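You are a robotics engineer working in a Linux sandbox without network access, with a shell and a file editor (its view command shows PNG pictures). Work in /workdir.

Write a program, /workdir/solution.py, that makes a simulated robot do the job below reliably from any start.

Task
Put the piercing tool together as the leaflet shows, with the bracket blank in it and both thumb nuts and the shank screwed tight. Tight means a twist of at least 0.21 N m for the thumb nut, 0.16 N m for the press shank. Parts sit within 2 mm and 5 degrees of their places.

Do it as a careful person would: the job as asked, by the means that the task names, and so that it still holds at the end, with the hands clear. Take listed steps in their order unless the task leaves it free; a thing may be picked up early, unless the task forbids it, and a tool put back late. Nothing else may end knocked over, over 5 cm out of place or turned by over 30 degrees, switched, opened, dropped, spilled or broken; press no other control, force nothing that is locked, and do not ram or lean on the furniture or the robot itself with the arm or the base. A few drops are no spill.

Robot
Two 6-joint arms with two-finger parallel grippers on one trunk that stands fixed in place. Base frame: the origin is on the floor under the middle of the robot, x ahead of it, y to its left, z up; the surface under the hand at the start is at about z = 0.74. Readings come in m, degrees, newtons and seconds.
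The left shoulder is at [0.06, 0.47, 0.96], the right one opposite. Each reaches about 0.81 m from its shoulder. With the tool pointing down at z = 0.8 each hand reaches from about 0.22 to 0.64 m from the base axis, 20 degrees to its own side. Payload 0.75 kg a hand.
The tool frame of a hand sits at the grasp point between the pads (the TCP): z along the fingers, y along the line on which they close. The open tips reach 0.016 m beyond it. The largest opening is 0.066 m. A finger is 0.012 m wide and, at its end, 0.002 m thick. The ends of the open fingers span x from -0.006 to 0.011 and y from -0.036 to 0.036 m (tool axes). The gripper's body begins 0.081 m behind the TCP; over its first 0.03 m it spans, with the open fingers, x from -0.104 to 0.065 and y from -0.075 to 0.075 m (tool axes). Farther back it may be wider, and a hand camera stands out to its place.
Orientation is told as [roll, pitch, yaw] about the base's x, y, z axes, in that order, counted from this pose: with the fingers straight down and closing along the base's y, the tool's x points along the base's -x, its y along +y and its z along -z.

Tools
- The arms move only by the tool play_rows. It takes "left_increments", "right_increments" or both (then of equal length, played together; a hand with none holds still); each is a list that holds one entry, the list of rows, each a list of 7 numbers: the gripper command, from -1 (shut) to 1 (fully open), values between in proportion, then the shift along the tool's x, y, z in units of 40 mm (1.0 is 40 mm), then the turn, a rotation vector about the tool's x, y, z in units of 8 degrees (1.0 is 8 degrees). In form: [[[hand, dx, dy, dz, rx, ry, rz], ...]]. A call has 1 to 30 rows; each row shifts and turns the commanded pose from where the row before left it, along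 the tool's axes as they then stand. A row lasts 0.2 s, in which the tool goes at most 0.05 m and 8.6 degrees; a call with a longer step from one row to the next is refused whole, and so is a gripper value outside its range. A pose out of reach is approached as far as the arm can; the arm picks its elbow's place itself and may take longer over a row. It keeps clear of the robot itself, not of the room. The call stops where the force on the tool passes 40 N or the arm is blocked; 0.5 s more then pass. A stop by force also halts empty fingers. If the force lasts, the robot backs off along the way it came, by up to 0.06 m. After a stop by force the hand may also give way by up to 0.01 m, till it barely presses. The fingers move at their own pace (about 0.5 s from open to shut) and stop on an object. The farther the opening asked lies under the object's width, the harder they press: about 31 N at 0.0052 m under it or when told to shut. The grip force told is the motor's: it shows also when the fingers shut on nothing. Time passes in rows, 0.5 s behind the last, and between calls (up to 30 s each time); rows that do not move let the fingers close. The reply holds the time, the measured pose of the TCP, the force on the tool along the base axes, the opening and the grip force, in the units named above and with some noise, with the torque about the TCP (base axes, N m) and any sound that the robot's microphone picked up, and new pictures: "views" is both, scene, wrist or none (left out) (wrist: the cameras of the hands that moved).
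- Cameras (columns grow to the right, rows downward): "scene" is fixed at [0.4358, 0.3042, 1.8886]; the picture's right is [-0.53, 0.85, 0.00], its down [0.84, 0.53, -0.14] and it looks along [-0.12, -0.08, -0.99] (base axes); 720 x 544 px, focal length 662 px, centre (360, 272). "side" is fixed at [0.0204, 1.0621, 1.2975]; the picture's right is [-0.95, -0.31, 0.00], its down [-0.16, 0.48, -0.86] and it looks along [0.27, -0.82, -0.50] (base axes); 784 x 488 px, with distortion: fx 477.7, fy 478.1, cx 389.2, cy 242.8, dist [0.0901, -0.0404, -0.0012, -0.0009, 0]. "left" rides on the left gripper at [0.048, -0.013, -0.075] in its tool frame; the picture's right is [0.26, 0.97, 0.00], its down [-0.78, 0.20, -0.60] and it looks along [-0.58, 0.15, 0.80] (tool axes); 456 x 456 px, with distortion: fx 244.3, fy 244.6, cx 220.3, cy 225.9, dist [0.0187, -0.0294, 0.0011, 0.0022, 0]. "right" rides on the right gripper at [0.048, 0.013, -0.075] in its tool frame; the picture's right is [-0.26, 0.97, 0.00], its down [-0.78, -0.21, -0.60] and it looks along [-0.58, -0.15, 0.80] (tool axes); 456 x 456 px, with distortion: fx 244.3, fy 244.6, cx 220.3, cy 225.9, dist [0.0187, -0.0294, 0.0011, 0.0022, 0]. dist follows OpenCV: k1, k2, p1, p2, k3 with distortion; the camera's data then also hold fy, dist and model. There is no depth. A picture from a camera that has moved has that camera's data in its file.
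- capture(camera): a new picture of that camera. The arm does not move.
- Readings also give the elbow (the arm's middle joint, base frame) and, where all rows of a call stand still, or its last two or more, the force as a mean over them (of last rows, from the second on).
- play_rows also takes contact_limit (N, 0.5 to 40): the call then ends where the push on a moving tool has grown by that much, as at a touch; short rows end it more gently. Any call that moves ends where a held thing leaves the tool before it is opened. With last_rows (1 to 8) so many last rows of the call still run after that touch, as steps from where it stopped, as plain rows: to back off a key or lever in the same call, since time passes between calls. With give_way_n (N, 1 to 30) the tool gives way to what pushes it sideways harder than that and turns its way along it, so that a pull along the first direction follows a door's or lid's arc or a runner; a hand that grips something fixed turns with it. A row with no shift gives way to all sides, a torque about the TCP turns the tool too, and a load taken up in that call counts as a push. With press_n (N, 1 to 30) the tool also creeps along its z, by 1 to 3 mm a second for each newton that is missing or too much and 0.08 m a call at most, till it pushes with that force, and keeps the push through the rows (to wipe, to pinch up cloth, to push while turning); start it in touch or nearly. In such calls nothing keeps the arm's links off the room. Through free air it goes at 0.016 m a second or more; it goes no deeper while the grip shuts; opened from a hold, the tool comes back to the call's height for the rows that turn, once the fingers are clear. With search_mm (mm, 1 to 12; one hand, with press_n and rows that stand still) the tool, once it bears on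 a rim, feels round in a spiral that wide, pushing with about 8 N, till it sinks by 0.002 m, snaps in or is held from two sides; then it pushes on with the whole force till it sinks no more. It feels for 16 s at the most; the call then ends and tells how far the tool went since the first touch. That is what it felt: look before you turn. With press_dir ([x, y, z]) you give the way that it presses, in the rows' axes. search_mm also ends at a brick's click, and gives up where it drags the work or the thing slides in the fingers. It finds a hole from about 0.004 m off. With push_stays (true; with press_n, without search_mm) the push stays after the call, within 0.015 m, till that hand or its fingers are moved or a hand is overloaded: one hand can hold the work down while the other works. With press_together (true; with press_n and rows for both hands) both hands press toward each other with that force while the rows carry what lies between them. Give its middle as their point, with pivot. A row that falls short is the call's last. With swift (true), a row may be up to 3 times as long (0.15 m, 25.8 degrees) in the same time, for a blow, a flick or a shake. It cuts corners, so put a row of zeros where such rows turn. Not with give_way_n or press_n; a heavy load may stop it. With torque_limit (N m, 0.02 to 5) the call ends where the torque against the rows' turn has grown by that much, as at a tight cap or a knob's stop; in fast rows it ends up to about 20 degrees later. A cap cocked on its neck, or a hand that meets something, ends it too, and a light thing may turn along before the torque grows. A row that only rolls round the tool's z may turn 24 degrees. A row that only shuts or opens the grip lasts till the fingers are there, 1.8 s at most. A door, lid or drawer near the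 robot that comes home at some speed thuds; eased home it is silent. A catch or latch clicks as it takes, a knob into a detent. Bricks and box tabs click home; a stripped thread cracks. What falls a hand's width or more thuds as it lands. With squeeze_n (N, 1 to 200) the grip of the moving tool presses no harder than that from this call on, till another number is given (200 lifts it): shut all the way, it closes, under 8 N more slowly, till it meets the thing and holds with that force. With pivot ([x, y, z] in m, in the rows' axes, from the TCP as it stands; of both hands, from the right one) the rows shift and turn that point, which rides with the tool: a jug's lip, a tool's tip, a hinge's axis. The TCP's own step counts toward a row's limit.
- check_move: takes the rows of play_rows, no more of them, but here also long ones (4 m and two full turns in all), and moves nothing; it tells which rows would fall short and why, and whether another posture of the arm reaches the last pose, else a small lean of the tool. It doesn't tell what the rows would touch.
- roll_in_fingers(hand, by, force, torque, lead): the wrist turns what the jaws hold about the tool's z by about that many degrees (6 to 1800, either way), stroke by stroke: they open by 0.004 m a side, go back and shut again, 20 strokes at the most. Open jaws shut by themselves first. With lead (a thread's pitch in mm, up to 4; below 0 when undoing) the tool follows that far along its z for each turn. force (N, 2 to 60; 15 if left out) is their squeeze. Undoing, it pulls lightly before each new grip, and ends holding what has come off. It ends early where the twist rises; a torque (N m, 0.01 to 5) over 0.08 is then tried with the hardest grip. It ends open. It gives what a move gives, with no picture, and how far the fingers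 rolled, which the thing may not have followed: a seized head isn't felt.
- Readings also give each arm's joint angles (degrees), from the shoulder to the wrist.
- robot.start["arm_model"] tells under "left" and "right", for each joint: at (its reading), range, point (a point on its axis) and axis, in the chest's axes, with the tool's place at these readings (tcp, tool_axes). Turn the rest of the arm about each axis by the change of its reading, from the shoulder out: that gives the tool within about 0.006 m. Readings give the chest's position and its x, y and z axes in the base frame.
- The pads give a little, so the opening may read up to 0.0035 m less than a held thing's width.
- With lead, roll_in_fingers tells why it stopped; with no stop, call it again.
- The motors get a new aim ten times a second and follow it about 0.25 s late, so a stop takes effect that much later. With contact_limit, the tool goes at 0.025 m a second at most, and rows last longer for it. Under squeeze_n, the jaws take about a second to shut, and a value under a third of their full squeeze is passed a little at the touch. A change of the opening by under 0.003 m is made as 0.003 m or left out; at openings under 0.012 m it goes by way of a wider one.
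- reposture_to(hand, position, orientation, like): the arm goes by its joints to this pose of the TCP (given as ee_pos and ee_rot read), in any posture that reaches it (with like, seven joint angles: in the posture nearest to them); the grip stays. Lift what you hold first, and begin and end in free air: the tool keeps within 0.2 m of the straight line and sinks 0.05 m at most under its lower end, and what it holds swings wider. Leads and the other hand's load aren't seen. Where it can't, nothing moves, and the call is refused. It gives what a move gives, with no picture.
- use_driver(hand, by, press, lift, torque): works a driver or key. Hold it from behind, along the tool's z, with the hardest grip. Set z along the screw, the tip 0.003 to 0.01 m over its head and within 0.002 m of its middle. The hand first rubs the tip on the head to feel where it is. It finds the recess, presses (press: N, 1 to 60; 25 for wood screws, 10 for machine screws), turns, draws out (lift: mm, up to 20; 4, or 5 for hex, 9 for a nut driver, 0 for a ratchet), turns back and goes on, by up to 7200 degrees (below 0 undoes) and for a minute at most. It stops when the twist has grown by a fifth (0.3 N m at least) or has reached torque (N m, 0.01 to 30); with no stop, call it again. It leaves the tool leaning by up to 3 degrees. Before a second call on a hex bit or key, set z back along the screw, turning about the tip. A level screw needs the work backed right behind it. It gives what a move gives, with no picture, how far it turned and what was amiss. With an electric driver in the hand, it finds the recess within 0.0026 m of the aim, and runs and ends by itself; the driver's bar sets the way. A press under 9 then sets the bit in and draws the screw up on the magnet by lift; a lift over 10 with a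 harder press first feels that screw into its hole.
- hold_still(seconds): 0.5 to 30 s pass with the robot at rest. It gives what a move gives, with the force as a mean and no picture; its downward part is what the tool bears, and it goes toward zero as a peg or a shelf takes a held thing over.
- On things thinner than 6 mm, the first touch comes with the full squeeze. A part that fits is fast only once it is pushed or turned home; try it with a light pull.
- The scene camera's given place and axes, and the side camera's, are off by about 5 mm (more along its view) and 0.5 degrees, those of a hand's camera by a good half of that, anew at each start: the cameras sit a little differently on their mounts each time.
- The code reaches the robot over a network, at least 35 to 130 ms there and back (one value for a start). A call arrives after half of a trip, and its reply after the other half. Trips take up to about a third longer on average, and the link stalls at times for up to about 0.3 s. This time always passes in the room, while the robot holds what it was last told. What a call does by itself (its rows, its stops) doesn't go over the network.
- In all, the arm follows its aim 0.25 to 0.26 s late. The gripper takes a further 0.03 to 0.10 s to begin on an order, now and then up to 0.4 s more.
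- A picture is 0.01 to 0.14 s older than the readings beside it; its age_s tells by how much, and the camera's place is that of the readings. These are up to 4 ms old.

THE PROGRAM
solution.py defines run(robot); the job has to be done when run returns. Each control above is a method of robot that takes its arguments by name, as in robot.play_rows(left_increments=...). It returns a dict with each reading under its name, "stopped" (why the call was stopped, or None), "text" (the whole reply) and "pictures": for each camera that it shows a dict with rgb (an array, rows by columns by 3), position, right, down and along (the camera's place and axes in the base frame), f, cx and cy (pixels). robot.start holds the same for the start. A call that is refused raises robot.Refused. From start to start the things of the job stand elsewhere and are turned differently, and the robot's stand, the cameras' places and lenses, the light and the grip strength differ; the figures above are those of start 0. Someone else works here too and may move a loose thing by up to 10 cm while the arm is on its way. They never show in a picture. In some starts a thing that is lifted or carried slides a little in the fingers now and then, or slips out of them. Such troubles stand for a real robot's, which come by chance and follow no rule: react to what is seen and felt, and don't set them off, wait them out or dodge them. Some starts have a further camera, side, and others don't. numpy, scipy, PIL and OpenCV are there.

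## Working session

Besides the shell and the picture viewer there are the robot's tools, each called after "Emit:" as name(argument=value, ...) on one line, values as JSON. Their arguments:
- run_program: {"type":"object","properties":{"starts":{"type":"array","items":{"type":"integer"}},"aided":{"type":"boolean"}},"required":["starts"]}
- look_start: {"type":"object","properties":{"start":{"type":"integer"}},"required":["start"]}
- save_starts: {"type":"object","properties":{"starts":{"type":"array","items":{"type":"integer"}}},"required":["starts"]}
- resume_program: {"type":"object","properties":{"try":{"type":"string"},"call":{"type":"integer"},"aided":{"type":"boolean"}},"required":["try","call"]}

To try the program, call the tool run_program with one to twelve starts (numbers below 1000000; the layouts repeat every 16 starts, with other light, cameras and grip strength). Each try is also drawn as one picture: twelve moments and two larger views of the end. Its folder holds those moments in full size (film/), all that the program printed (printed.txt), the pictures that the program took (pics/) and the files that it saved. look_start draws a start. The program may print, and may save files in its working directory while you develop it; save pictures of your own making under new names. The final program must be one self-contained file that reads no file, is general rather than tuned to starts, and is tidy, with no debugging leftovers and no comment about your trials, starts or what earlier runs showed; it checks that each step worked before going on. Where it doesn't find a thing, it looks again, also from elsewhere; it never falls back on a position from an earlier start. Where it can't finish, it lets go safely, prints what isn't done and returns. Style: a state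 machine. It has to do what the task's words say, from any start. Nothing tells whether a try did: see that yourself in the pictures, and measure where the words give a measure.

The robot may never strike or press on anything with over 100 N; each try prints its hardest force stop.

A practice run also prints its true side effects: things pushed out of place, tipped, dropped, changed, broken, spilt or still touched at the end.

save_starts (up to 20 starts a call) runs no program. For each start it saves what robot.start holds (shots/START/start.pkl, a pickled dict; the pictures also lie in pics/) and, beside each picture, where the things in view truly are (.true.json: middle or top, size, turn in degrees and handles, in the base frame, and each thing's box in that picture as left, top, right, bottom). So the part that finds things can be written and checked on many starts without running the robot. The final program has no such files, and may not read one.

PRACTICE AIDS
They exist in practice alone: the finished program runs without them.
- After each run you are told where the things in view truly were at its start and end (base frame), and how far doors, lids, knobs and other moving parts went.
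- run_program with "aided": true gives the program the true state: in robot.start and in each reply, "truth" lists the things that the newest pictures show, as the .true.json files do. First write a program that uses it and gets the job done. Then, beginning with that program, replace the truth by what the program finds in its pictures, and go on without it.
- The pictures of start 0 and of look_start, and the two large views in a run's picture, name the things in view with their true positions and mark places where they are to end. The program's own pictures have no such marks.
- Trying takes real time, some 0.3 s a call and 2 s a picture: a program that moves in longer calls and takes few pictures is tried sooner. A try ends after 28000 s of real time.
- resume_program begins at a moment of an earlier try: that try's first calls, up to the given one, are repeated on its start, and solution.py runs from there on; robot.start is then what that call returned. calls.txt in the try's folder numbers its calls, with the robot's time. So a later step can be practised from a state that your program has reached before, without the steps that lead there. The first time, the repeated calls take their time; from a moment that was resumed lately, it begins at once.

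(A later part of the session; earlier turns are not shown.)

Emit:
run_program(starts=[0,6,13,15])

```text
start 0: the program ran to its end; ended at 326 s after 171 calls; force stops 0; side effects: ds button2 is still touched; picture: runs/011_start0/film.png
truly, at the start (base frame, m): die plate middle [0.278, 0.358, 0.759], turned -97.0 degrees; bracket blank middle [0.284, 0.63, 0.75], turned 57.0 degrees; punch plate middle [0.507, 0.517, 0.745], turned 135.0 degrees; top plate middle [0.487, -0.025, 0.753], turned 98.0 degrees; die bush middle [0.469, 0.119, 0.747], turned 13.0 degrees; brass spacer middle [0.205, 0.263, 0.75], turned -64.0 degrees; die spring middle [0.226, 0.194, 0.759], turned -12.0 degrees; piercing punch middle [0.392, -0.214, 0.745], turned -134.0 degrees; die bush middle [0.378, 0.321, 0.747], turned 148.0 degrees; brass spacer middle [0.458, 0.281, 0.75], turned 44.0 degrees; die spring middle [0.215, 0.401, 0.759], turned -71.0 degrees; piercing punch middle [0.327, -0.165, 0.745], turned 175.0 degrees; thumb nut middle [0.301, -0.044, 0.747], turned 138.0 degrees; thumb nut middle [0.294, -0.249, 0.747], turned -115.0 degrees; press shank middle [0.284, 0.074, 0.753], turned 13.0 degrees; leaflet middle [0.613, 0.202, 0.883], turned -89.0 degrees
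truly, at the end (base frame, m): die plate middle [0.386, 0.155, 0.777], turned 90.0 degrees; bracket blank middle [0.284, 0.63, 0.75], turned 57.0 degrees; punch plate middle [0.507, 0.517, 0.745], turned 135.0 degrees; top plate middle [0.487, -0.025, 0.753], turned 98.0 degrees; die bush middle [0.386, 0.114, 0.765], turned 87.0 degrees; brass spacer middle [0.205, 0.263, 0.75], turned -64.0 degrees; die spring middle [0.226, 0.194, 0.759], turned -12.0 degrees; piercing punch middle [0.392, -0.214, 0.745], turned -134.0 degrees; die bush middle [0.386, 0.195, 0.783], turned -77.0 degrees; brass spacer middle [0.458, 0.281, 0.75], turned 44.0 degrees; die spring middle [0.215, 0.401, 0.759], turned -71.0 degrees; piercing punch middle [0.327, -0.165, 0.745], turned 175.0 degrees; thumb nut middle [0.301, -0.044, 0.747], turned 138.0 degrees; thumb nut middle [0.294, -0.249, 0.747], turned -115.0 degrees; press shank middle [0.284, 0.074, 0.753], turned 13.0 degrees; leaflet middle [0.613, 0.202, 0.883], turned -89.0 degrees
EXC Trouble('the die bush on the left does not go in') File "/workdir/core.py", line 1950, in insert
end insert die bush on the left calls 171 t 326 cpu 21

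start 6: the program ran to its end; ended at 281 s after 166 calls; force stops 0; side effects: ds button1 is still touched; picture: runs/011_start6/film.png
truly, at the start (base frame, m): die plate middle [0.286, 0.175, 0.759], turned -45.0 degrees; bracket blank middle [0.483, 0.333, 0.75], turned 89.0 degrees; punch plate middle [0.455, 0.558, 0.745], turned -10.0 degrees; top plate middle [0.48, -0.355, 0.753], turned -175.0 degrees; die bush middle [0.511, -0.025, 0.747], turned 35.0 degrees; brass spacer middle [0.365, -0.055, 0.75], turned -121.0 degrees; die spring middle [0.417, 0.372, 0.759], turned 73.0 degrees; piercing punch middle [0.46, -0.248, 0.745], turned 165.0 degrees; die bush middle [0.245, 0.326, 0.747], turned 29.0 degrees; brass spacer middle [0.392, 0.325, 0.75], turned 115.0 degrees; die spring middle [0.325, 0.422, 0.759], turned 108.0 degrees; piercing punch middle [0.342, 0.07, 0.745], turned -7.0 degrees; thumb nut middle [0.345, -0.134, 0.747], turned -30.0 degrees; thumb nut middle [0.298, -0.047, 0.747], turned 126.0 degrees; press shank middle [0.602, -0.179, 0.753], turned -157.0 degrees; leaflet middle [0.64, 0.077, 0.883], turned -92.0 degrees
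truly, at the end (base frame, m): die plate middle [0.436, 0.105, 0.777], turned -90.0 degrees; bracket blank middle [0.483, 0.333, 0.75], turned 89.0 degrees; punch plate middle [0.455, 0.558, 0.745], turned -10.0 degrees; top plate middle [0.48, -0.355, 0.753], turned -175.0 degrees; die bush middle [0.434, 0.15, 0.781], turned 5.0 degrees; brass spacer middle [0.365, -0.055, 0.75], turned -121.0 degrees; die spring middle [0.417, 0.372, 0.759], turned 73.0 degrees; piercing punch middle [0.46, -0.248, 0.745], turned 165.0 degrees; die bush middle [0.436, 0.064, 0.765], turned -30.0 degrees; brass spacer middle [0.392, 0.325, 0.75], turned 115.0 degrees; die spring middle [0.325, 0.422, 0.759], turned 108.0 degrees; piercing punch middle [0.342, 0.07, 0.745], turned -7.0 degrees; thumb nut middle [0.345, -0.134, 0.747], turned -30.0 degrees; thumb nut middle [0.298, -0.047, 0.747], turned 126.0 degrees; press shank middle [0.602, -0.179, 0.753], turned -157.0 degrees; leaflet middle [0.64, 0.077, 0.883], turned -92.0 degrees
EXC Trouble('the die bush on the left does not go in') File "/workdir/core.py", line 1950, in insert
end insert die bush on the left calls 166 t 281 cpu 19

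start 13: the program ran to its end; ended at 321 s after 181 calls; force stops 0; side effects: ds button2 is still touched; picture: runs/011_start13/film.png
truly, at the start (base frame, m): die plate middle [0.262, 0.121, 0.759], turned 100.0 degrees; bracket blank middle [0.252, 0.488, 0.75], turned -98.0 degrees; punch plate middle [0.491, 0.32, 0.745], turned -89.0 degrees; top plate middle [0.496, -0.344, 0.753], turned 91.0 degrees; die bush middle [0.298, 0.322, 0.747], turned 89.0 degrees; brass spacer middle [0.394, 0.304, 0.75], turned -100.0 degrees; die spring middle [0.431, 0.243, 0.759], turned 9.0 degrees; piercing punch middle [0.479, -0.143, 0.745], turned -169.0 degrees; die bush middle [0.22, 0.252, 0.747], turned -112.0 degrees; brass spacer middle [0.468, 0.061, 0.75], turned -70.0 degrees; die spring middle [0.341, 0.215, 0.759], turned -8.0 degrees; piercing punch middle [0.326, -0.316, 0.745], turned 23.0 degrees; thumb nut middle [0.29, -0.106, 0.747], turned -50.0 degrees; thumb nut middle [0.323, -0.253, 0.747], turned -176.0 degrees; press shank middle [0.482, -0.048, 0.753], turned 124.0 degrees; leaflet middle [0.616, 0.052, 0.883], turned -89.0 degrees
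truly, at the end (base frame, m): die plate middle [0.385, 0.054, 0.777], turned -90.0 degrees; bracket blank middle [0.252, 0.488, 0.75], turned -98.0 degrees; punch plate middle [0.491, 0.32, 0.745], turned -89.0 degrees; top plate middle [0.496, -0.344, 0.753], turned 91.0 degrees; die bush middle [0.386, 0.013, 0.765], turned 29.0 degrees; brass spacer middle [0.394, 0.304, 0.75], turned -100.0 degrees; die spring middle [0.431, 0.243, 0.759], turned 9.0 degrees; piercing punch middle [0.479, -0.143, 0.745], turned -169.0 degrees; die bush middle [0.384, 0.094, 0.782], turned 155.0 degrees; brass spacer middle [0.468, 0.061, 0.75], turned -70.0 degrees; die spring middle [0.341, 0.215, 0.759], turned -8.0 degrees; piercing punch middle [0.326, -0.316, 0.745], turned 23.0 degrees; thumb nut middle [0.29, -0.106, 0.747], turned -50.0 degrees; thumb nut middle [0.323, -0.253, 0.747], turned -176.0 degrees; press shank middle [0.482, -0.048, 0.753], turned 124.0 degrees; leaflet middle [0.616, 0.052, 0.883], turned -89.0 degrees
EXC Trouble('the die bush on the left does not go in') File "/workdir/core.py", line 1950, in insert
end insert die bush on the left calls 181 t 321 cpu 18

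start 15: the program ran to its end; ended at 759 s after 490 calls; force stops 0; side effects: ds punch2 is still touched; picture: runs/011_start15/film.png
truly, at the start (base frame, m): die plate middle [0.445, 0.282, 0.759], turned -14.0 degrees; bracket blank middle [0.314, 0.532, 0.75], turned -51.0 degrees; punch plate middle [0.53, 0.516, 0.745], turned -120.0 degrees; top plate middle [0.501, -0.291, 0.753], turned -124.0 degrees; die bush middle [0.353, 0.111, 0.747], turned 179.0 degrees; brass spacer middle [0.341, 0.317, 0.75], turned -116.0 degrees; die spring middle [0.575, 0.33, 0.759], turned 171.0 degrees; piercing punch middle [0.25, -0.028, 0.745], turned -68.0 degrees; die bush middle [0.364, 0.424, 0.747], turned 49.0 degrees; brass spacer middle [0.341, 0.197, 0.75], turned 128.0 degrees; die spring middle [0.248, 0.11, 0.759], turned 63.0 degrees; piercing punch middle [0.374, -0.226, 0.745], turned 165.0 degrees; thumb nut middle [0.696, -0.215, 0.747], turned 99.0 degrees; thumb nut middle [0.262, -0.242, 0.747], turned -81.0 degrees; press shank middle [0.345, -0.349, 0.753], turned -155.0 degrees; leaflet middle [0.613, 0.045, 0.883], turned -90.0 degrees
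truly, at the end (base frame, m): die plate middle [0.435, 0.105, 0.777], turned 90.0 degrees; bracket blank middle [0.435, 0.105, 0.782], turned -90.0 degrees; punch plate middle [0.435, 0.105, 0.821], turned 90.0 degrees; top plate middle [0.501, -0.291, 0.753], turned -124.0 degrees; die bush middle [0.435, 0.064, 0.765], turned 88.0 degrees; brass spacer middle [0.435, 0.189, 0.768], turned 4.0 degrees; die spring middle [0.435, 0.021, 0.797], turned 142.0 degrees; piercing punch middle [0.25, -0.028, 0.745], turned -68.0 degrees; die bush middle [0.436, 0.146, 0.765], turned 150.0 degrees; brass spacer middle [0.435, 0.021, 0.768], turned 173.0 degrees; die spring middle [0.436, 0.189, 0.797], turned 83.0 degrees; piercing punch middle [0.443, 0.066, 0.859], turned 80.0 degrees; thumb nut middle [0.696, -0.215, 0.747], turned 99.0 degrees; thumb nut middle [0.262, -0.242, 0.747], turned -81.0 degrees; press shank middle [0.345, -0.349, 0.753], turned -155.0 degrees; leaflet middle [0.613, 0.045, 0.883], turned -90.0 degrees
EXC Trouble('the piercing punch on the right does not go in') File "/workdir/core.py", line 1950, in insert
end insert piercing punch on the right calls 490 t 759 cpu 41
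```

```bash
cd /workdir && sed -n '/STATE insert die bush on the left/,$p' runs/011_start0/log.txt | cut -c1-150 | head -48; echo;  sed -n '/STATE insert die bush on the left/,$p' runs/011_start6/log.txt | cut -c1-150 | head -24
```

```text
[121 272s] STATE insert die bush on the left cpu 20
[122 273s]    see122 base True 0.84 n959 d0.8 [ 0.1 -0.4 -0.4 -0.1 -0.   0. ]
[122 273s]    see122 die plate True 0.80 n1724 d5.1 [-0.5  0.4  0.3  0.1  0.6 -0.1]
[122 273s]    see122 die bush True 0.68 n135 d0.3 [ 0.2  0.1 -0.1 -0.3 -0.  -0. ]
[123 274s]    move l 5.6 off [-1.3  1.1 -2.   0.3  0.4 -0.1] F [-2.9  1.5  0.7] b [-0.  -0.2  0.6 -0.   0.1  0. ] 
[124 275s]    move l 2.7 off [ 1.  -0.8  1.  -0.1 -0.  -0.1] F [-1.9  2.1 -1.2] b [ 0.  -0.2  0.4 -0.1  0.2  0.1] 
[125 276s]    move l 1.3 off [ 1.6 -0.8  0.6 -0.2 -0.4 -0.2] F [-0.1  1.1  1.5] b [ 0.  -0.2  0.4 -0.   0.1  0.1] 
[126 276s]    move l 2.1 off [ 0.5 -0.  -0.   0.2  0.1  0. ] F [ 1.1 -1.9 -0.5] b [ 0.  -0.2  0.2  0.   0.2  0.1] 
[127 277s]    see127 base True 0.83 n977 d1.1 [ 0.2 -0.3 -0.1 -0.1 -0.1  0. ]
[127 277s]    see127 die plate True 0.78 n1783 d4.0 [-0.3  0.2  0.3 -0.   0.5 -0.1]
[127 277s]    see127 die bush True 0.73 n116 d0.3 [-0.3  0.   0.3  0.1 -0.8  0. ]
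[128 279s]    move l 3.3 off [-0.2  0.8 -0.1  0.2  0.   0.1] F [ 2.6 -0.9 -0.4] b [ 0.  -0.2  0.2  0.1  0.2 -0. ] 
[129 280s]    move l 3.4 off [ 0.   0.5  1.5  0.  -0.1  0.2] F [-0.8  2.2  5.2] b [ 0.  -0.3  0.3  0.1  0.2 -0. ] 
[130 281s]    move l 3.0 off [ 0.1  0.5  2.8  0.1 -0.   0.2] F [-2.5  3.   7.6] b [ 0.  -0.4  0.2  0.1  0.3 -0.1] 
[131 283s]    move l 4.3 off [ 0.1  0.5  4.2  0.1 -0.1  0.2] F [-3.9  3.5 10.1] b [ 0.  -0.6  0.2  0.1  0.4 -0.1] 
[132 284s]    move l 2.8 off [ 0.1  0.5  2.7  0.1 -0.   0.2] F [-3.7  3.8  8.6] b [ 0.  -0.4  0.2  0.1  0.3 -0.1] 
[133 285s]    move l 7.9 off [-0.2  0.3 -0.2  0.2  0.3  0.2] F [-0.3  0.7 -1.8] b [ 0.  -0.1  0.1  0.   0.3 -0. ] 
[134 286s]    see134 base True 0.84 n1034 d2.1 [-0.1  0.2  0.   0.3  0.1  0. ]
[134 286s]    see134 die plate True 0.78 n1781 d2.8 [-0.4  0.3  0.2 -0.   0.3 -0.1]
[134 286s]    see134 die bush True 0.71 n124 d0.3 [-0.2 -0.   0.1  0.2 -0.6  0. ]
[135 287s]    move l 2.1 off [ 1.4 -0.9  1.9 -0.3 -0.5  0.2] F [-0.5  0.2  1.2] b [ 0.  -0.3  0.1  0.1  0.2 -0.2] 
[136 288s]    move l 2.5 off [ 0.7 -1.   0.3 -0.3 -0.2  0.4] F [0.8 0.7 1. ] b [ 0.  -0.3  0.1  0.   0.1 -0.3] 
[137 288s]    move l 1.2 off [-0.4  1.1 -0.1  0.2  0.1  0.2] F [-0.7  0.  -0.1] b [ 0.  -0.3  0.1  0.1  0.2 -0.4] 
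[138 289s]    move l 1.1 off [ 0.3  0.2 -0.2  0.1 -0.1 -0.1] F [ 1.8 -0.6 -0.5] b [ 0.  -0.3  0.1  0.2  0.2 -0.4] 
[139 290s]    move l 3.5 off [-0.6  0.5 -1.1  0.1  0.2 -0. ] F [-1.3  0.5  0.9] b [ 0.  -0.2  0.1  0.2  0.2 -0.4] 
[140 292s]    move l 2.4 off [ 0.1  0.5  1.1  0.  -0.   0. ] F [-2.4  2.6  8.7] b [ 0.  -0.4  0.1  0.2  0.2 -0.4] 
[141 293s]    move l 2.6 off [ 0.1  0.4  2.6  0.1 -0.1  0. ] F [-2.6  3.3 11.5] b [ 0.  -0.5  0.1  0.2  0.3 -0.4] 
[142 294s]    move l 4.1 off [ 0.1  0.4  4.   0.1 -0.1  0. ] F [-2.8  4.3 10.8] b [ 0.  -0.6  0.1  0.2  0.3 -0.4] 
[143 295s]    move l 2.5 off [ 0.   0.5  2.5  0.1 -0.1  0. ] F [-2.8  2.2 10.2] b [ 0.  -0.5  0.1  0.2  0.3 -0.4] 
[144 296s]    move l 8.0 off [-0.   0.3 -1.3  0.   0.1  0.1] F [ 2.2 -2.1 -1.7] b [ 0.  -0.1  0.1  0.2  0.1 -0.4] 
[145 297s]    see145 base True 0.84 n989 d0.8 [ 0.3 -0.2 -0.2  0.1 -0.   0. ]
[145 297s]    see145 die plate True 0.77 n1760 d2.6 [-0.3  0.2  0.2 -0.1  0.3  0. ]
[145 297s]    see145 die bush True 0.70 n121 d0.3 [-0.2 -0.1 -0.1  0.2 -0.8  0. ]
[146 298s]    move l 3.5 off [-0.4 -0.7  0.6 -0.3 -0.1  0.1] F [0.  0.3 1.9] b [ 0.  -0.3  0.3  0.1  0.  -0.4] 
[147 300s]    move l 4.2 off [-0.2 -0.6  1.1 -0.3  0.1  0.2] F [-0.5  1.7  5.6] b [ 0.1 -0.3  0.1  0.   0.1 -0.4] 
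[148 301s]    move l 2.7 off [-0.2 -0.7  2.6 -0.2  0.   0.2] F [-0.9  0.6  7.2] b [ 0.  -0.4  0.1  0.1  0.2 -0.4] 
[149 302s]    move l 4.1 off [-0.1 -0.7  4.  -0.3 -0.   0.1] F [-2.9  2.9 10.7] b [ 0.  -0.5  0.1  0.1  0.2 -0.4] 
[150 303s]    move l 7.0 off [-1.5  0.1 -1.7 -0.   0.2 -0.5] F [ 0.2 -0.2 -3.8] b [ 0.  -0.1  0.3  0.1  0.1 -0.2] 
[151 304s]    see151 base True 0.82 n978 d1.3 [-0.1 -0.2 -0.3 -0.2 -0.1 -0. ]
[151 304s]    see151 die plate True 0.80 n1742 d2.9 [-0.3  0.1  0.2  0.1  0.3 -0.1]
[151 304s]    see151 die bush True 0.71 n116 d0.1 [-0.2 -0.   0.1 -0.  -0.2 -0. ]
[152 305s]    move l 1.0 off [-0.2 -0.7  0.4 -0.2  0.1 -0.2] F [ 0.3  0.8 -0.9] b [ 0.  -0.1  0.3 -0.   0.1 -0. ] 
[153 306s]    move l 1.5 off [-0.3  0.6 -0.2  0.2  0.1 -0.3] F [-1.8  1.5  0.7] b [ 0.  -0.1  0.3  0.   0.1  0. ] 
[154 307s]    move l 0.7 off [-0.   0.4 -0.2  0.2  0.1  0. ] F [ 0.3  1.1 -0.1] b [ 0.  -0.1  0.2  0.   0.1  0. ] 
[155 308s]    move l 3.5 off [ 0.2 -0.1  0.2 -0.  -0.1  0.1] F [-1.6  1.3  0.9] b [ 0.  -0.1  0.2  0.1  0.1 -0. ] 
[156 309s]    move l 3.3 off [ 0.6  0.   2.  -0.1 -0.1  0.2] F [-1.   1.9  4.2] b [ 0.  -0.2  0.2  0.1  0.2 -0. ] 
[157 310s]    move l 3.5 off [ 0.7  0.2  3.4 -0.  -0.2  0.2] F [-2.7  3.1  6.5] b [ 0.  -0.4  0.2  0.1  0.2 -0.1] 
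[158 311s]    move l 1.6 off [ 0.6  0.2  1.4  0.  -0.2  0.2] F [-1.9  1.8  5.6] b [ 0.  -0.2  0.2  0.1  0.2 -0.1] 

[116 230s] STATE insert die bush on the left cpu 17
[117 231s]    see117 base True 0.63 n1957 d1.6 [-1.4  0.3 -0.1  0.2  0.1  0.1]
[117 231s]    see117 die plate True 0.57 n818 d3.6 [-0.4 -0.8 -0.8  0.1  0.2  0.1]
[117 231s]    see117 die bush True 0.79 n157 d0.8 [ 0.7 -0.2 -1.3  0.3 -0.1 -0.1]
[118 232s]    move l 6.6 off [-1.2  0.9 -1.2 -0.   0.1  0.2] F [-2.8  1.9  1.2] b [-0.   0.2  0.1 -0.1  0.  -0. ] 
[119 233s]    move l 2.1 off [ 1.  -1.4  1.4 -0.1 -0.1 -0.1] F [-3.1  1.6  0.6] b [-0.1  0.2 -0.1 -0.1  0.1 -0. ] 
[120 234s]    move l 2.2 off [ 0.7 -1.2  0.3 -0.4 -0.3 -0. ] F [-0.6 -0.3  0.8] b [-0.1  0.2 -0.1 -0.2 -0.   0.1] 
[121 235s]    move l 1.5 off [-0.4  0.1 -0.1  0.1 -0.1 -0.4] F [-0.2  1.1 -0.5] b [-0.1  0.2 -0.1 -0.2  0.   0.3] 
[122 235s]    see122 base True 0.68 n1890 d1.7 [-0.2 -0.4  0.  -0.2 -0.  -0.1]
[122 235s]    see122 die plate True 0.71 n492 d2.2 [-0.3 -0.2 -0.   0.3 -0.  -0.1]
[122 235s]    see122 die bush True 0.78 n103 d0.7 [-0.1  0.  -0.1  0.4 -1.  -0.2]
[123 236s]    move l 0.6 off [-0.2  0.5 -0.1  0.1 -0.1 -0.4] F [-0.9  0.6 -0.2] b [-0.1  0.2 -0.1 -0.1  0.   0.3] 
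[124 238s]    move l 3.6 off [ 0.7 -0.  -0.7 -0.1  0.   0.4] F [-0.7  0.7  1.9] b [-0.   0.3 -0.1 -0.2 -0.   0.3] 
[125 239s]    move l 2.6 off [ 0.6 -0.   2.5 -0.  -0.   0.4] F [-5.7  4.2  8.3] b [-0.1 -0.  -0.1 -0.1  0.1  0.1] 
[126 240s]    move l 4.0 off [ 0.7 -0.1  4.  -0.  -0.   0.3] F [-6.7  6.  11.1] b [-0.1 -0.1 -0.2 -0.   0.1  0.1] 
[127 241s]    move l 5.6 off [ 1.5 -0.4  5.8 -0.5  0.2  0.6] F [-5.4  5.9 16.5] b [ 0.1 -0.2 -0.2 -0.3  0.2  0.2] 
[128 242s]    move l 6.5 off [ 1.2  0.2 -0.8 -0.1  0.   0.6] F [ 2.  -0.7 -1.4] b [-0.   0.3 -0.1 -0.2 -0.1  0.3] 
[129 243s]    see129 base True 0.68 n1898 d0.9 [-0.1 -0.   0.1 -0.1  0.   0. ]
[129 243s]    see129 die plate True 0.71 n467 d1.8 [-0.3  0.1  0.2  0.2 -0.1 -0.1]
[129 243s]    see129 die bush True 0.87 n91 d0.7 [ 0.7  0.1 -1.3  0.1 -0.  -0. ]
[130 244s]    move l 1.8 off [ 0.7 -0.2  0.3 -0.2  0.   0.3] F [ 1.4 -0.7 -0.8] b [ 0.   0.3 -0.1 -0.3 -0.1  0.3] 
[131 245s]    move l 0.7 off [-1.8  0.6 -0.4  0.2  0.4 -0.1] F [-1.5  0.9  0.5] b [ 0.   0.3 -0.  -0.3  0.   0.2] 
[132 246s]    move l 1.9 off [ 0.9 -0.2 -0.  -0.1 -0.3  0. ] F [ 1.  -0.2 -0.1] b [ 0.   0.3 -0.  -0.3 -0.1  0.3] 
[133 247s]    move l 0.9 off [ 0.4 -0.2  0.2 -0.  -0.1 -0.2] F [ 0.  -0.7  0.2] b [ 0.   0.3 -0.1 -0.3 -0.1  0.3] 
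```

```bash
cd /workdir; sed -n '/STATE choose piercing punch on the right/,$p' runs/011_start15/log.txt | grep -v "see.* base True\|see.* punch plate True\|see.*die plate" | cut -c1-150 | head -70
```

```text
[398 642s] STATE choose piercing punch on the right cpu 34
[399 648s]    move l 714.9 off [ 2.8 -3.5 -1.2 -0.1 -0.1  0.1] F [0.7 2.6 1.7] b [-0.4  0.   0.1  0.1  0.   0.1] 
[400 648s]    survey400 0.3s +  - 
[400 648s]    plan punch/(375,-228,75) 0.6s right lean -50 cost 9.5 stop None
[400 648s]    plan punch/(252,-30,-158) 2.0s left lean 90 cost 10.5 stop (1, array([325., 130., 240.]))
[400 648s] STATE pick piercing punch on the right cpu 37
[401 652s]    grip r 66.0 -> 66.1 0.1 
[402 658s]    move r 654.0 off [-0.6 -3.7  0.4  0.   0.2 -0.6] F [-3.  -3.2  1.5] b [-0.  -0.5  0.5  0.   0.   0.1] 
[403 659s]    see403 piercing punch True 0.52 n238 d1.0 [-2.6  0.3 -1.1 -0.1  0.1 -1.1]
[403 659s]    see403 top plate True 0.90 n581 d4.1 [-2.9 -0.6 -2.7 -0.2 -0.2 -1. ]
[403 659s]    see403 wooden block True 0.85 n781 d1.2 [-0.8 -1.4  0.8  0.4  0.  -0.2]
[404 660s]    grip r 23.0 -> 23.2 0.1 
[405 662s]    move r 28.2 off [ 1.1 -0.2 -0.2 -0.1  0.1  0.3] F [-1.4 -3.3  1.6] b [-0.  -0.4  0.3 -0.   0.1  0. ] 
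[406 663s]    move r 9.1 off [ 0.3 -0.5 -0.8 -0.   0.2  0.5] F [-0.9 -0.7  0.2] b [-0.  -0.3  0.4 -0.1  0.1 -0.1] 
[407 664s]    move r 9.0 off [-1.5 -2.  -1.7 -0.7  0.7  0.4] F [-4.4 -4.8  5.1] b [-0.  -0.1  0.3 -0.1  0.3 -0.1] 
[408 665s]    see408 piercing punch True 0.59 n350 d1.9 [ 0.7  0.1  0.8 -0.  -0.1  1.2]
[409 666s]    move r 3.3 off [ 1.4  2.   0.6  0.5 -0.2 -0.4] F [-3.1 -3.4  0.4] b [-0.1 -0.4  0.1  0.1  0.1  0.1] 
[410 666s]    move r 2.6 off [-0.4  0.  -2.4 -0.2  0.2 -0.2] F [ 3.3  5.  -0.5] b [-0.1 -0.1 -0.1  0.1  0.1  0.1] 
[411 667s]    move r 2.4 off [-0.9 -0.5 -1.9 -0.1  0.2  0.1] F [ 1.2  2.1 -2.1] b [-0.1  0.1 -0.1  0.1  0.1  0.1] 
[412 668s]    move r 2.1 off [ 0.4 -0.   1.5  0.   0.   0.1] F [ 3.1  3.1 -2.1] b [-0.1 -0.1 -0.1  0.1  0.1  0. ] 
[413 669s]    grip r 0.0 -> 12.6 21.1 
[413 669s] STATE lift piercing punch on the right cpu 37
[414 670s]    move r 29.8 off [-0.5 -0.5 -1.5 -0.1  0.1  0.1] F [ 2.2  3.8 -2.1] b [-0.1  0.   0.   0.1  0.1  0. ] 
[415 671s]    see415 piercing punch True 0.79 n263 d0.9 [-0.7  0.4  1.4 -0.6 -3.2  0.6]
[415 671s] STATE bring piercing punch on the right cpu 38
[416 676s]    move r 282.5 off [-3.3 -0.1 -2.1 -0.5  0.6  0.4] F [ 0.5 -3.   0.5] b [ 0.  -0.   0.3  0.3  0.1 -0.2] 
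[416 676s] STATE insert piercing punch on the right cpu 38
[417 677s]    see417 piercing punch True 0.54 n306 d3.5 JUMP [ 1.2  0.3 -5.7  0.9 -4.1 -0.6]
[418 678s]    move r 11.4 off [ 3.1 -1.3  3.4  0.1 -0.4 -0.5] F [-3.  -8.5  0.2] b [-0.1 -0.  -0.   0.1  0.2 -0.1] 
[419 679s]    move r 4.5 off [ 2.1  0.5  0.9  0.3 -0.5  0. ] F [1.2 2.8 3.1] b [-0.2 -0.   0.  -0.   0.1  0. ] 
[420 680s]    move r 2.4 off [-1.2  0.2  1.1 -0.2  0.1  0.1] F [-2.8 -6.3 -1.4] b [-0.1 -0.1 -0.  -0.   0.2 -0. ] 
[421 680s]    move r 1.7 off [-1.4  1.1 -0.5  0.2  0.1  0.2] F [-0.6 -0.5  0.5] b [-0.  -0.2  0.2  0.   0.  -0. ] 
[422 681s]    move r 1.9 off [ 0.5 -0.8  0.1 -0.1  0.2 -0.1] F [-1.4 -1.7 -0.8] b [-0.1 -0.2  0.2  0.1  0.1 -0.1] 
[423 682s]    see423 piercing punch True 0.47 n314 d1.5 [ 1.1  0.8 -1.1  0.1  1.6  0.1]
[424 683s]    move r 0.5 off [-0.8  1.1  1.6  0.   0.4  0.2] F [-1.6 -3.9  0.2] b [-0.1 -0.2 -0.3  0.3  0.2 -0.3] 
[425 684s]    move r 2.1 off [ 0.1  0.6  1.8 -0.2 -0.   0.3] F [-0.4  0.6  0.6] b [-0.1 -0.2 -0.5  0.4  0.3 -0.6] 
[426 685s]    move r 3.6 off [ 1.4 -0.1  2.2 -0.1 -0.7  0.2] F [1.1 3.4 4.4] b [-0.1 -0.3 -0.3  0.1  0.2 -0.5] 
[427 687s]    move r 5.9 off [ 2.5 -0.2  5.5  0.1 -1.1 -0.1] F [-2.7 -5.3  7.1] b [-0.1 -0.4 -0.4 -0.   0.2 -0.4] 
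[428 688s]    move r 7.7 off [ 3.5  0.2  7.   0.1 -1.3 -0.1] F [-0.3 -1.5  5.5] b [-0.1 -0.3 -0.8 -0.1  0.3 -0.5] 
[429 690s]    move r 9.2 off [ 4.  -0.2  8.1  0.5 -1.5 -0.1] F [ 0.6 -0.3  5.7] b [-0.1 -0.6 -0.2 -0.2  0.1 -0.3] 
[430 691s]    move r 4.7 off [ 0.3 -1.8 -4.9 -0.1 -0.1 -0.4] F [ 3.8  8.  -0.4] b [-0.1 -0.1  0.   0.2  0.2 -0.2] 
[431 692s]    see431 piercing punch True 0.45 n328 d2.5 JUMP [ 2.  -0.5 -3.3  1.2  3.1 -1.4]
[432 693s]    move r 2.3 off [-3.9 -1.1 -8.3 -0.4  0.4  0.1] F [ 4.2  8.  -1.4] b [ 0.1 -0.1  1.   0.1 -0.1  0.1] 
[433 694s]    move r 9.0 off [ 1.5  1.3  5.8  0.9 -0.4  0.1] F [ 3.2  7.7 -0.2] b [ 0.  -0.5  1.2  0.1 -0.3  0.2] 
[434 695s]    move r 5.8 off [ 1.5  0.3  1.7  0.4 -0.3 -0.3] F [-3.7 -6.9 -0.3] b [-0.  -0.4  0.9 -0.  -0.2  0.3] 
[435 696s]    move r 2.3 off [ 0.6  1.3  0.7  0.5 -0.1 -0.2] F [1.  0.1 0.8] b [-0.  -0.3  0.6 -0.  -0.2  0.4] 
[436 696s]    move r 1.3 off [-0.5 -0.5 -0.1 -0.4  0.   0.1] F [ 0.7  0.2 -1.6] b [-0.  -0.3  0.6 -0.  -0.2  0.3] 
[437 697s]    see437 piercing punch True 0.48 n329 d1.8 [ 0.   0.5 -1.1  0.5 -1.6 -0.3]
[438 698s]    move r 1.6 off [-1.2  0.3 -1.9 -0.3 -0.2  0.3] F [ 3.   6.4 -0.9] b [ 0.1 -0.3  1.  -0.1 -0.3  0.4] 
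[439 699s]    move r 2.5 off [-0.1 -0.9 -0.4 -0.3  0.1  0. ] F [ 0.2  2.1 -1.2] b [ 0.1 -0.3  1.  -0.1 -0.2  0.3] 
[440 700s]    move r 0.9 off [-0.3 -0.4  0.6 -0.3  0.   0. ] F [-2.  -4.1 -1. ] b [ 0.1 -0.3  1.  -0.1 -0.1  0.2] 
[441 700s]    move r 0.6 off [-0.2  0.2  0.8 -0.1  0.1  0.1] F [-1.1 -1.6 -1.1] b [ 0.1 -0.4  0.9 -0.  -0.1  0.1] 
[442 702s]    move r 3.5 off [-0.5  0.2 -2.1 -0.1  0.3  0.1] F [-2.9 -7.  -0.3] b [ 0.1 -0.2  0.8  0.  -0.1  0. ] 
[443 703s]    move r 1.5 off [-0.6  1.2  0.5  0.1  0.3  0.2] F [ 2.1  5.  -0.3] b [ 0.1 -0.3  0.6  0.1 -0.1 -0.1] 
[444 704s]    move r 2.4 off [-0.6  1.2  1.9  0.1  0.3  0.2] F [-1.1 -0.2  0.7] b [ 0.1 -0.4  0.5  0.2 -0.  -0.1] 
[445 705s]    move r 3.7 off [-0.5  1.5  3.4  0.   0.4  0.2] F [-0.7  0.   1.3] b [ 0.1 -0.4  0.3  0.2  0.1 -0.3] 
[446 706s]    move r 5.2 off [-0.5  1.8  4.9  0.   0.4  0.2] F [0.2 0.5 1. ] b [ 0.1 -0.3  0.   0.3  0.2 -0.3] 
[447 708s]    move r 6.6 off [0.1 2.4 6.1 0.  0.2 0.4] F [-1.4 -0.5  1.8] b [ 0.1 -0.3 -0.1  0.2  0.2 -0.4] 
[448 709s]    move r 10.3 off [ 2.   1.9  7.1  0.1 -0.5  0.3] F [-3.8 -6.2  7. ] b [ 0.1 -0.4  0.1 -0.1  0.1 -0.2] 
[449 710s]    move r 17.4 off [ 4.   2.8 16.1  0.6 -1.6  0.3] F [-0.2  1.6 12.8] b [ 0.1 -0.9  0.3 -0.4 -0.  -0. ] 
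[450 712s]    move r 22.1 off [ 5.4  3.  20.8  1.  -2.2  0.3] F [-0.1  1.2 13.9] b [ 0.1 -1.2  0.5 -0.7 -0.1  0.1] 
[451 714s]    move r 14.2 off [ 2.4  0.7  0.7  0.6 -0.4 -0.4] F [ 0.3  0.2 -1.7] b [ 0.  -0.2  0.6 -0.2 -0.2  0.3] 
[452 714s]    see452 piercing punch True 0.53 n362 d3.2 JUMP [ 5.1 -0.5 -9.7  0.2 12.2 -2.3]
[453 716s]    move r 8.5 off [-0.9  1.1  0.1 -0.2  0.7  0.1] F [0.6 1.4 1.2] b [ 0.  -0.1  0.1  0.2 -0.1 -0.1] 
[454 717s]    move r 1.5 off [-1.2 -1.4 -3.9 -0.4  0.4  0.1] F [ 2.   5.8 -0.5] b [ 0.  -0.1  0.4  0.3 -0.1 -0.2] 
[455 717s]    move r 4.1 off [-0.6 -0.4  1.  -0.2 -0.1 -0. ] F [ 0.6  2.4 -3.1] b [ 0.1 -0.1  0.5  0.3 -0.  -0.2] 
[456 718s]    move r 1.2 off [ 0.1 -0.2  0.6  0.  -0.2 -0.2] F [-2.2 -4.5 -0.9] b [ 0.1 -0.1  0.4  0.2  0.1 -0.1] 
[457 719s]    see457 piercing punch True 0.53 n362 d1.5 [-0.7  0.4 -1.1  0.1 -0.4 -0.7]
[458 720s]    move r 2.0 off [ 0.2  0.8  2.6  0.7 -0.3  0.1] F [-2.7 -6.4  0.9] b [ 0.1 -0.4  0.8  0.1 -0.1  0.1] 
[459 721s]    move r 2.7 off [ 1.2  1.1  0.3  0.  -0.2 -0. ] F [-2.8 -7.   0.9] b [ 0.1 -0.1  0.2  0.  -0.1  0.1] 
```

```bash
cd /workdir && ls && wc -l src/*.py && cat src/s10_geometry.py src/s20_shape.py
```

```text
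__pycache__
base.pkl
blank.pkl
block.pkl
build.py
cal.py
cal_base.py
cal_finger.py
cal_more.py
cal_parts.py
core.py
crop.py
dev.py
die.pkl
ed.py
exp_survey.py
fr_an.py
kfit.py
kin.py
m.py
mk.py
mont.py
nut.pkl
pics
plot.py
pp.pkl
punch.pkl
runs
shank.pkl
shots
show.py
solution.py
src
start0
t_c.py
t_col.py
t_ekf.py
t_err.py
t_find.py
t_grip.py
tp.pkl
v
xlib.py
  113 src/s10_geometry.py
  115 src/s20_shape.py
  101 src/s25_parts.py
  101 src/s27_kinds.py
   77 src/s30_picture.py
   89 src/s35_fit.py
   72 src/s40_kinematics.py
   17 src/s42_body.py
   88 src/s44_belief.py
  125 src/s45_arm.py
   85 src/s47_hand.py
  198 src/s50_table.py
   75 src/s55_clear.py
  207 src/s60_bench.py
  143 src/s65_plan.py
  120 src/s70_moves.py
  264 src/s80_job.py
 1990 total
import functools

import cv2
import numpy as np
from scipy import linalg, ndimage
from scipy.spatial import ConvexHull
from scipy.spatial.transform import Rotation

MM = 0.001
DEG = np.pi / 180
TABLE = 0.74
UP = np.array([0.0, 0.0, 1.0])
TOOL_DOWN = np.diag([-1.0, 1.0, -1.0])


# ------------------------------------------------------------------ poses

def rot_x(a):
    c, s = np.cos(a), np.sin(a)
    return np.array([[1, 0, 0], [0, c, -s], [0, s, c]])


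def rot_y(a):
    c, s = np.cos(a), np.sin(a)
    return np.array([[c, 0, s], [0, 1, 0], [-s, 0, c]])


def rot_z(a):
    c, s = np.cos(a), np.sin(a)
    return np.array([[c, -s, 0], [s, c, 0], [0, 0, 1]])


def rot_exp(v):
    return cv2.Rodrigues(np.asarray(v, float))[0]


def rot_log(R):
    v = 0.5 * np.array([R[2, 1] - R[1, 2], R[0, 2] - R[2, 0], R[1, 0] - R[0, 1]])
    sine, cosine = np.sqrt(v @ v), 0.5 * (np.trace(R) - 1)
    if cosine < -0.9:
        return Rotation.from_matrix(R).as_rotvec()
    return v if sine < 1e-9 else v * (np.arctan2(sine, cosine) / sine)


def pose(R=None, p=(0, 0, 0)):
    T = np.eye(4)
    if R is not None:
        T[:3, :3] = R
    T[:3, 3] = p
    return T


def inverse(T):
    return pose(T[:3, :3].T, -T[:3, :3].T @ T[:3, 3])


def carry(T, points):
    return np.asarray(points, float) @ T[:3, :3].T + T[:3, 3]


def nudged(T, step):
    """T shifted by step[:3] and turned about its own origin by step[3:], both in the outer frame."""
    return pose(rot_exp(step[3:]) @ T[:3, :3], T[:3, 3] + step[:3])


def shifted(T, shift):
    T = T.copy()
    T[..., :3, 3] += shift
    return T


def raised(T, height):
    return shifted(T, height * UP)


def between(A, B):
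    """The step with nudged(A, step) == B."""
    return np.concatenate([B[:3, 3] - A[:3, 3], rot_log(B[:3, :3] @ A[:3, :3].T)])


def lever(arm):
    """Turns a step about one point into the same motion as a step about the point arm away from it."""
    L = np.eye(6)
    L[:3, 3:] = np.cross(arm, np.eye(3))
    return L


def axes_change(R):
    return np.kron(np.eye(2), R)


def spread_of(shift, turn):
    """The covariance of a step from its standard deviations in mm and degrees."""
    return np.diag(np.concatenate([np.ones(3) * shift * MM, np.ones(3) * turn * DEG]) ** 2)


def carried_spread(matrix, spread):
    return matrix @ spread @ matrix.T


def tilt_of(T):
    """The angle between the z axis of poses and the vertical, be it up or down."""
    return np.arccos(np.minimum(np.abs(T[..., 2, 2]), 1))


def length(v):
    return float(np.linalg.norm(v))


def wrapped(a, period=2 * np.pi):
    return (a + period / 2) % period - period / 2


# ------------------------------------------------------------------ shapes

def rectangle(x0, x1, y0, y1, z):
    return np.array([[x0, y0, z], [x1, y0, z], [x1, y1, z], [x0, y1, z]], float)


def ring(x, y, z, radius, count):
    a = np.arange(count) * 2 * np.pi / count
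    return np.stack([x + radius * np.cos(a), y + radius * np.sin(a), np.full(count, float(z))], 1)


class Shape:
    """The edges that a thing shows and the convex solids that it fills; built in mm, kept in m."""

    def __init__(self, spacing=2.0, shading=1.0):
        self.spacing = spacing
        self.shading = shading  # how much brightness counts beside colour in finding the edges
        self.points = np.zeros((0, 3))
        self.tangents = np.zeros((0, 3))
        self.cones = []
        self.solids = []

    def _add_edge(self, points, tangents):
        self.points = np.vstack([self.points, points * MM])
        self.tangents = np.vstack([self.tangents, tangents])

    def _shares(self, span):
        count = int(span / self.spacing + 0.137) + 1
        return (np.arange(count)[:, None] + 0.5) / count

    def line(self, a, b):
        a, b = np.array(a, float), np.array(b, float)
        shares = self._shares(length(b - a))
        self._add_edge(a + shares * (b - a), np.tile((b - a) / length(b - a), (len(shares), 1)))
        return self

    def loop(self, corners):
        for a, b in zip(corners, np.roll(corners, -1, 0)):
            self.line(a, b)
        return self

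    def circle(self, x, y, z, radius):
        unit = ring(0, 0, 0, 1, max(12, len(self._shares(2 * np.pi * radius))))
        self._add_edge([x, y, z] + radius * unit, np.cross(UP, unit))
        return self

    def solid(self, corners):
        corners = np.asarray(corners, float) * MM
        planes = ConvexHull(corners).equations
        first = np.unique(planes.round(7), axis=0, return_index=True)[1]
        self.solids.append((corners, planes[first]))
        return self

    def prism(self, bottom, top):
        for a, b in zip(bottom, top):
            self.line(a, b)
        return self.loop(bottom).loop(top).solid(np.vstack([bottom, top]))

    def box(self, x0, x1, y0, y1, z0, z1):
        return self.prism(rectangle(x0, x1, y0, y1, z0), rectangle(x0, x1, y0, y1, z1))

    def cone(self, z0, r0, z1, r1, x=0.0, y=0.0, rims=(True, True)):
        for z, r, shown in ((z0, r0, rims[0]), (z1, r1, rims[1])):
            if shown:
                self.circle(x, y, z, r)
        shares = self._shares(z1 - z0)
        self.cones.append((np.array([x, y, z0, r0, z1, r1]) * MM, shares))
        return self.solid(np.vstack([ring(x, y, z0, r0, 16), ring(x, y, z1, r1, 16)]))

    def edges(self, eye):
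        """Points and tangents of all edges, with the outlines of round parts as seen from eye."""
        points, tangents = [self.points], [self.tangents]
        for (x, y, z0, r0, z1, r1), shares in self.cones:
            dx, dy = eye[0] - x, eye[1] - y
            cosine = (r0 + (r1 - r0) * (eye[2] - z0) / (z1 - z0)) / max(np.hypot(dx, dy), 1e-9)
            if abs(cosine) >= 1:
                continue
            for side in (1, -1):
                a = np.arctan2(dy, dx) + side * np.arccos(cosine)
                low = np.array([x + r0 * np.cos(a), y + r0 * np.sin(a), z0])
                high = np.array([x + r1 * np.cos(a), y + r1 * np.sin(a), z1])
                points.append(low + shares * (high - low))
                tangents.append(np.tile((high - low) / length(high - low), (len(shares), 1)))
        return np.vstack(points), np.vstack(tangents)

    def hides(self, points, eye, grown=0.0):
        """Which of the points lie behind or in one of the solids as seen from eye."""
        hidden = np.zeros(len(points), bool)
        spans = np.linalg.norm(points - eye, axis=1)
        rays = (points - eye) / spans[:, None]
        for corners, planes in self.solids:
            middle = corners.mean(0)
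            size = np.linalg.norm(corners - middle, axis=1).max() + 2 * grown
            near = ~hidden & (length(middle - eye) ** 2 - (rays @ (middle - eye)) ** 2 < size ** 2)
            if near.any():
                rate = rays[near] @ planes[:, :3].T
                meet = (grown - planes[:, :3] @ eye - planes[:, 3]) / np.where(np.abs(rate) < 1e-12, 1e-12, rate)
                enter = np.where(rate <= -1e-12, meet, 0).max(1)
                leave = np.minimum(np.where(rate > -1e-12, meet, np.inf).min(1), spans[near])
                hidden[near] = leave - np.maximum(enter, 0) > 0.3 * MM
        return hidden

    def corners(self):
        return np.vstack([corners for corners, _ in self.solids])

    def middle(self):
        return (self.corners.min(0) + self.corners.max(0)) / 2

    def radius(self):
        return np.linalg.norm(self.corners - self.middle, axis=1).max()
```

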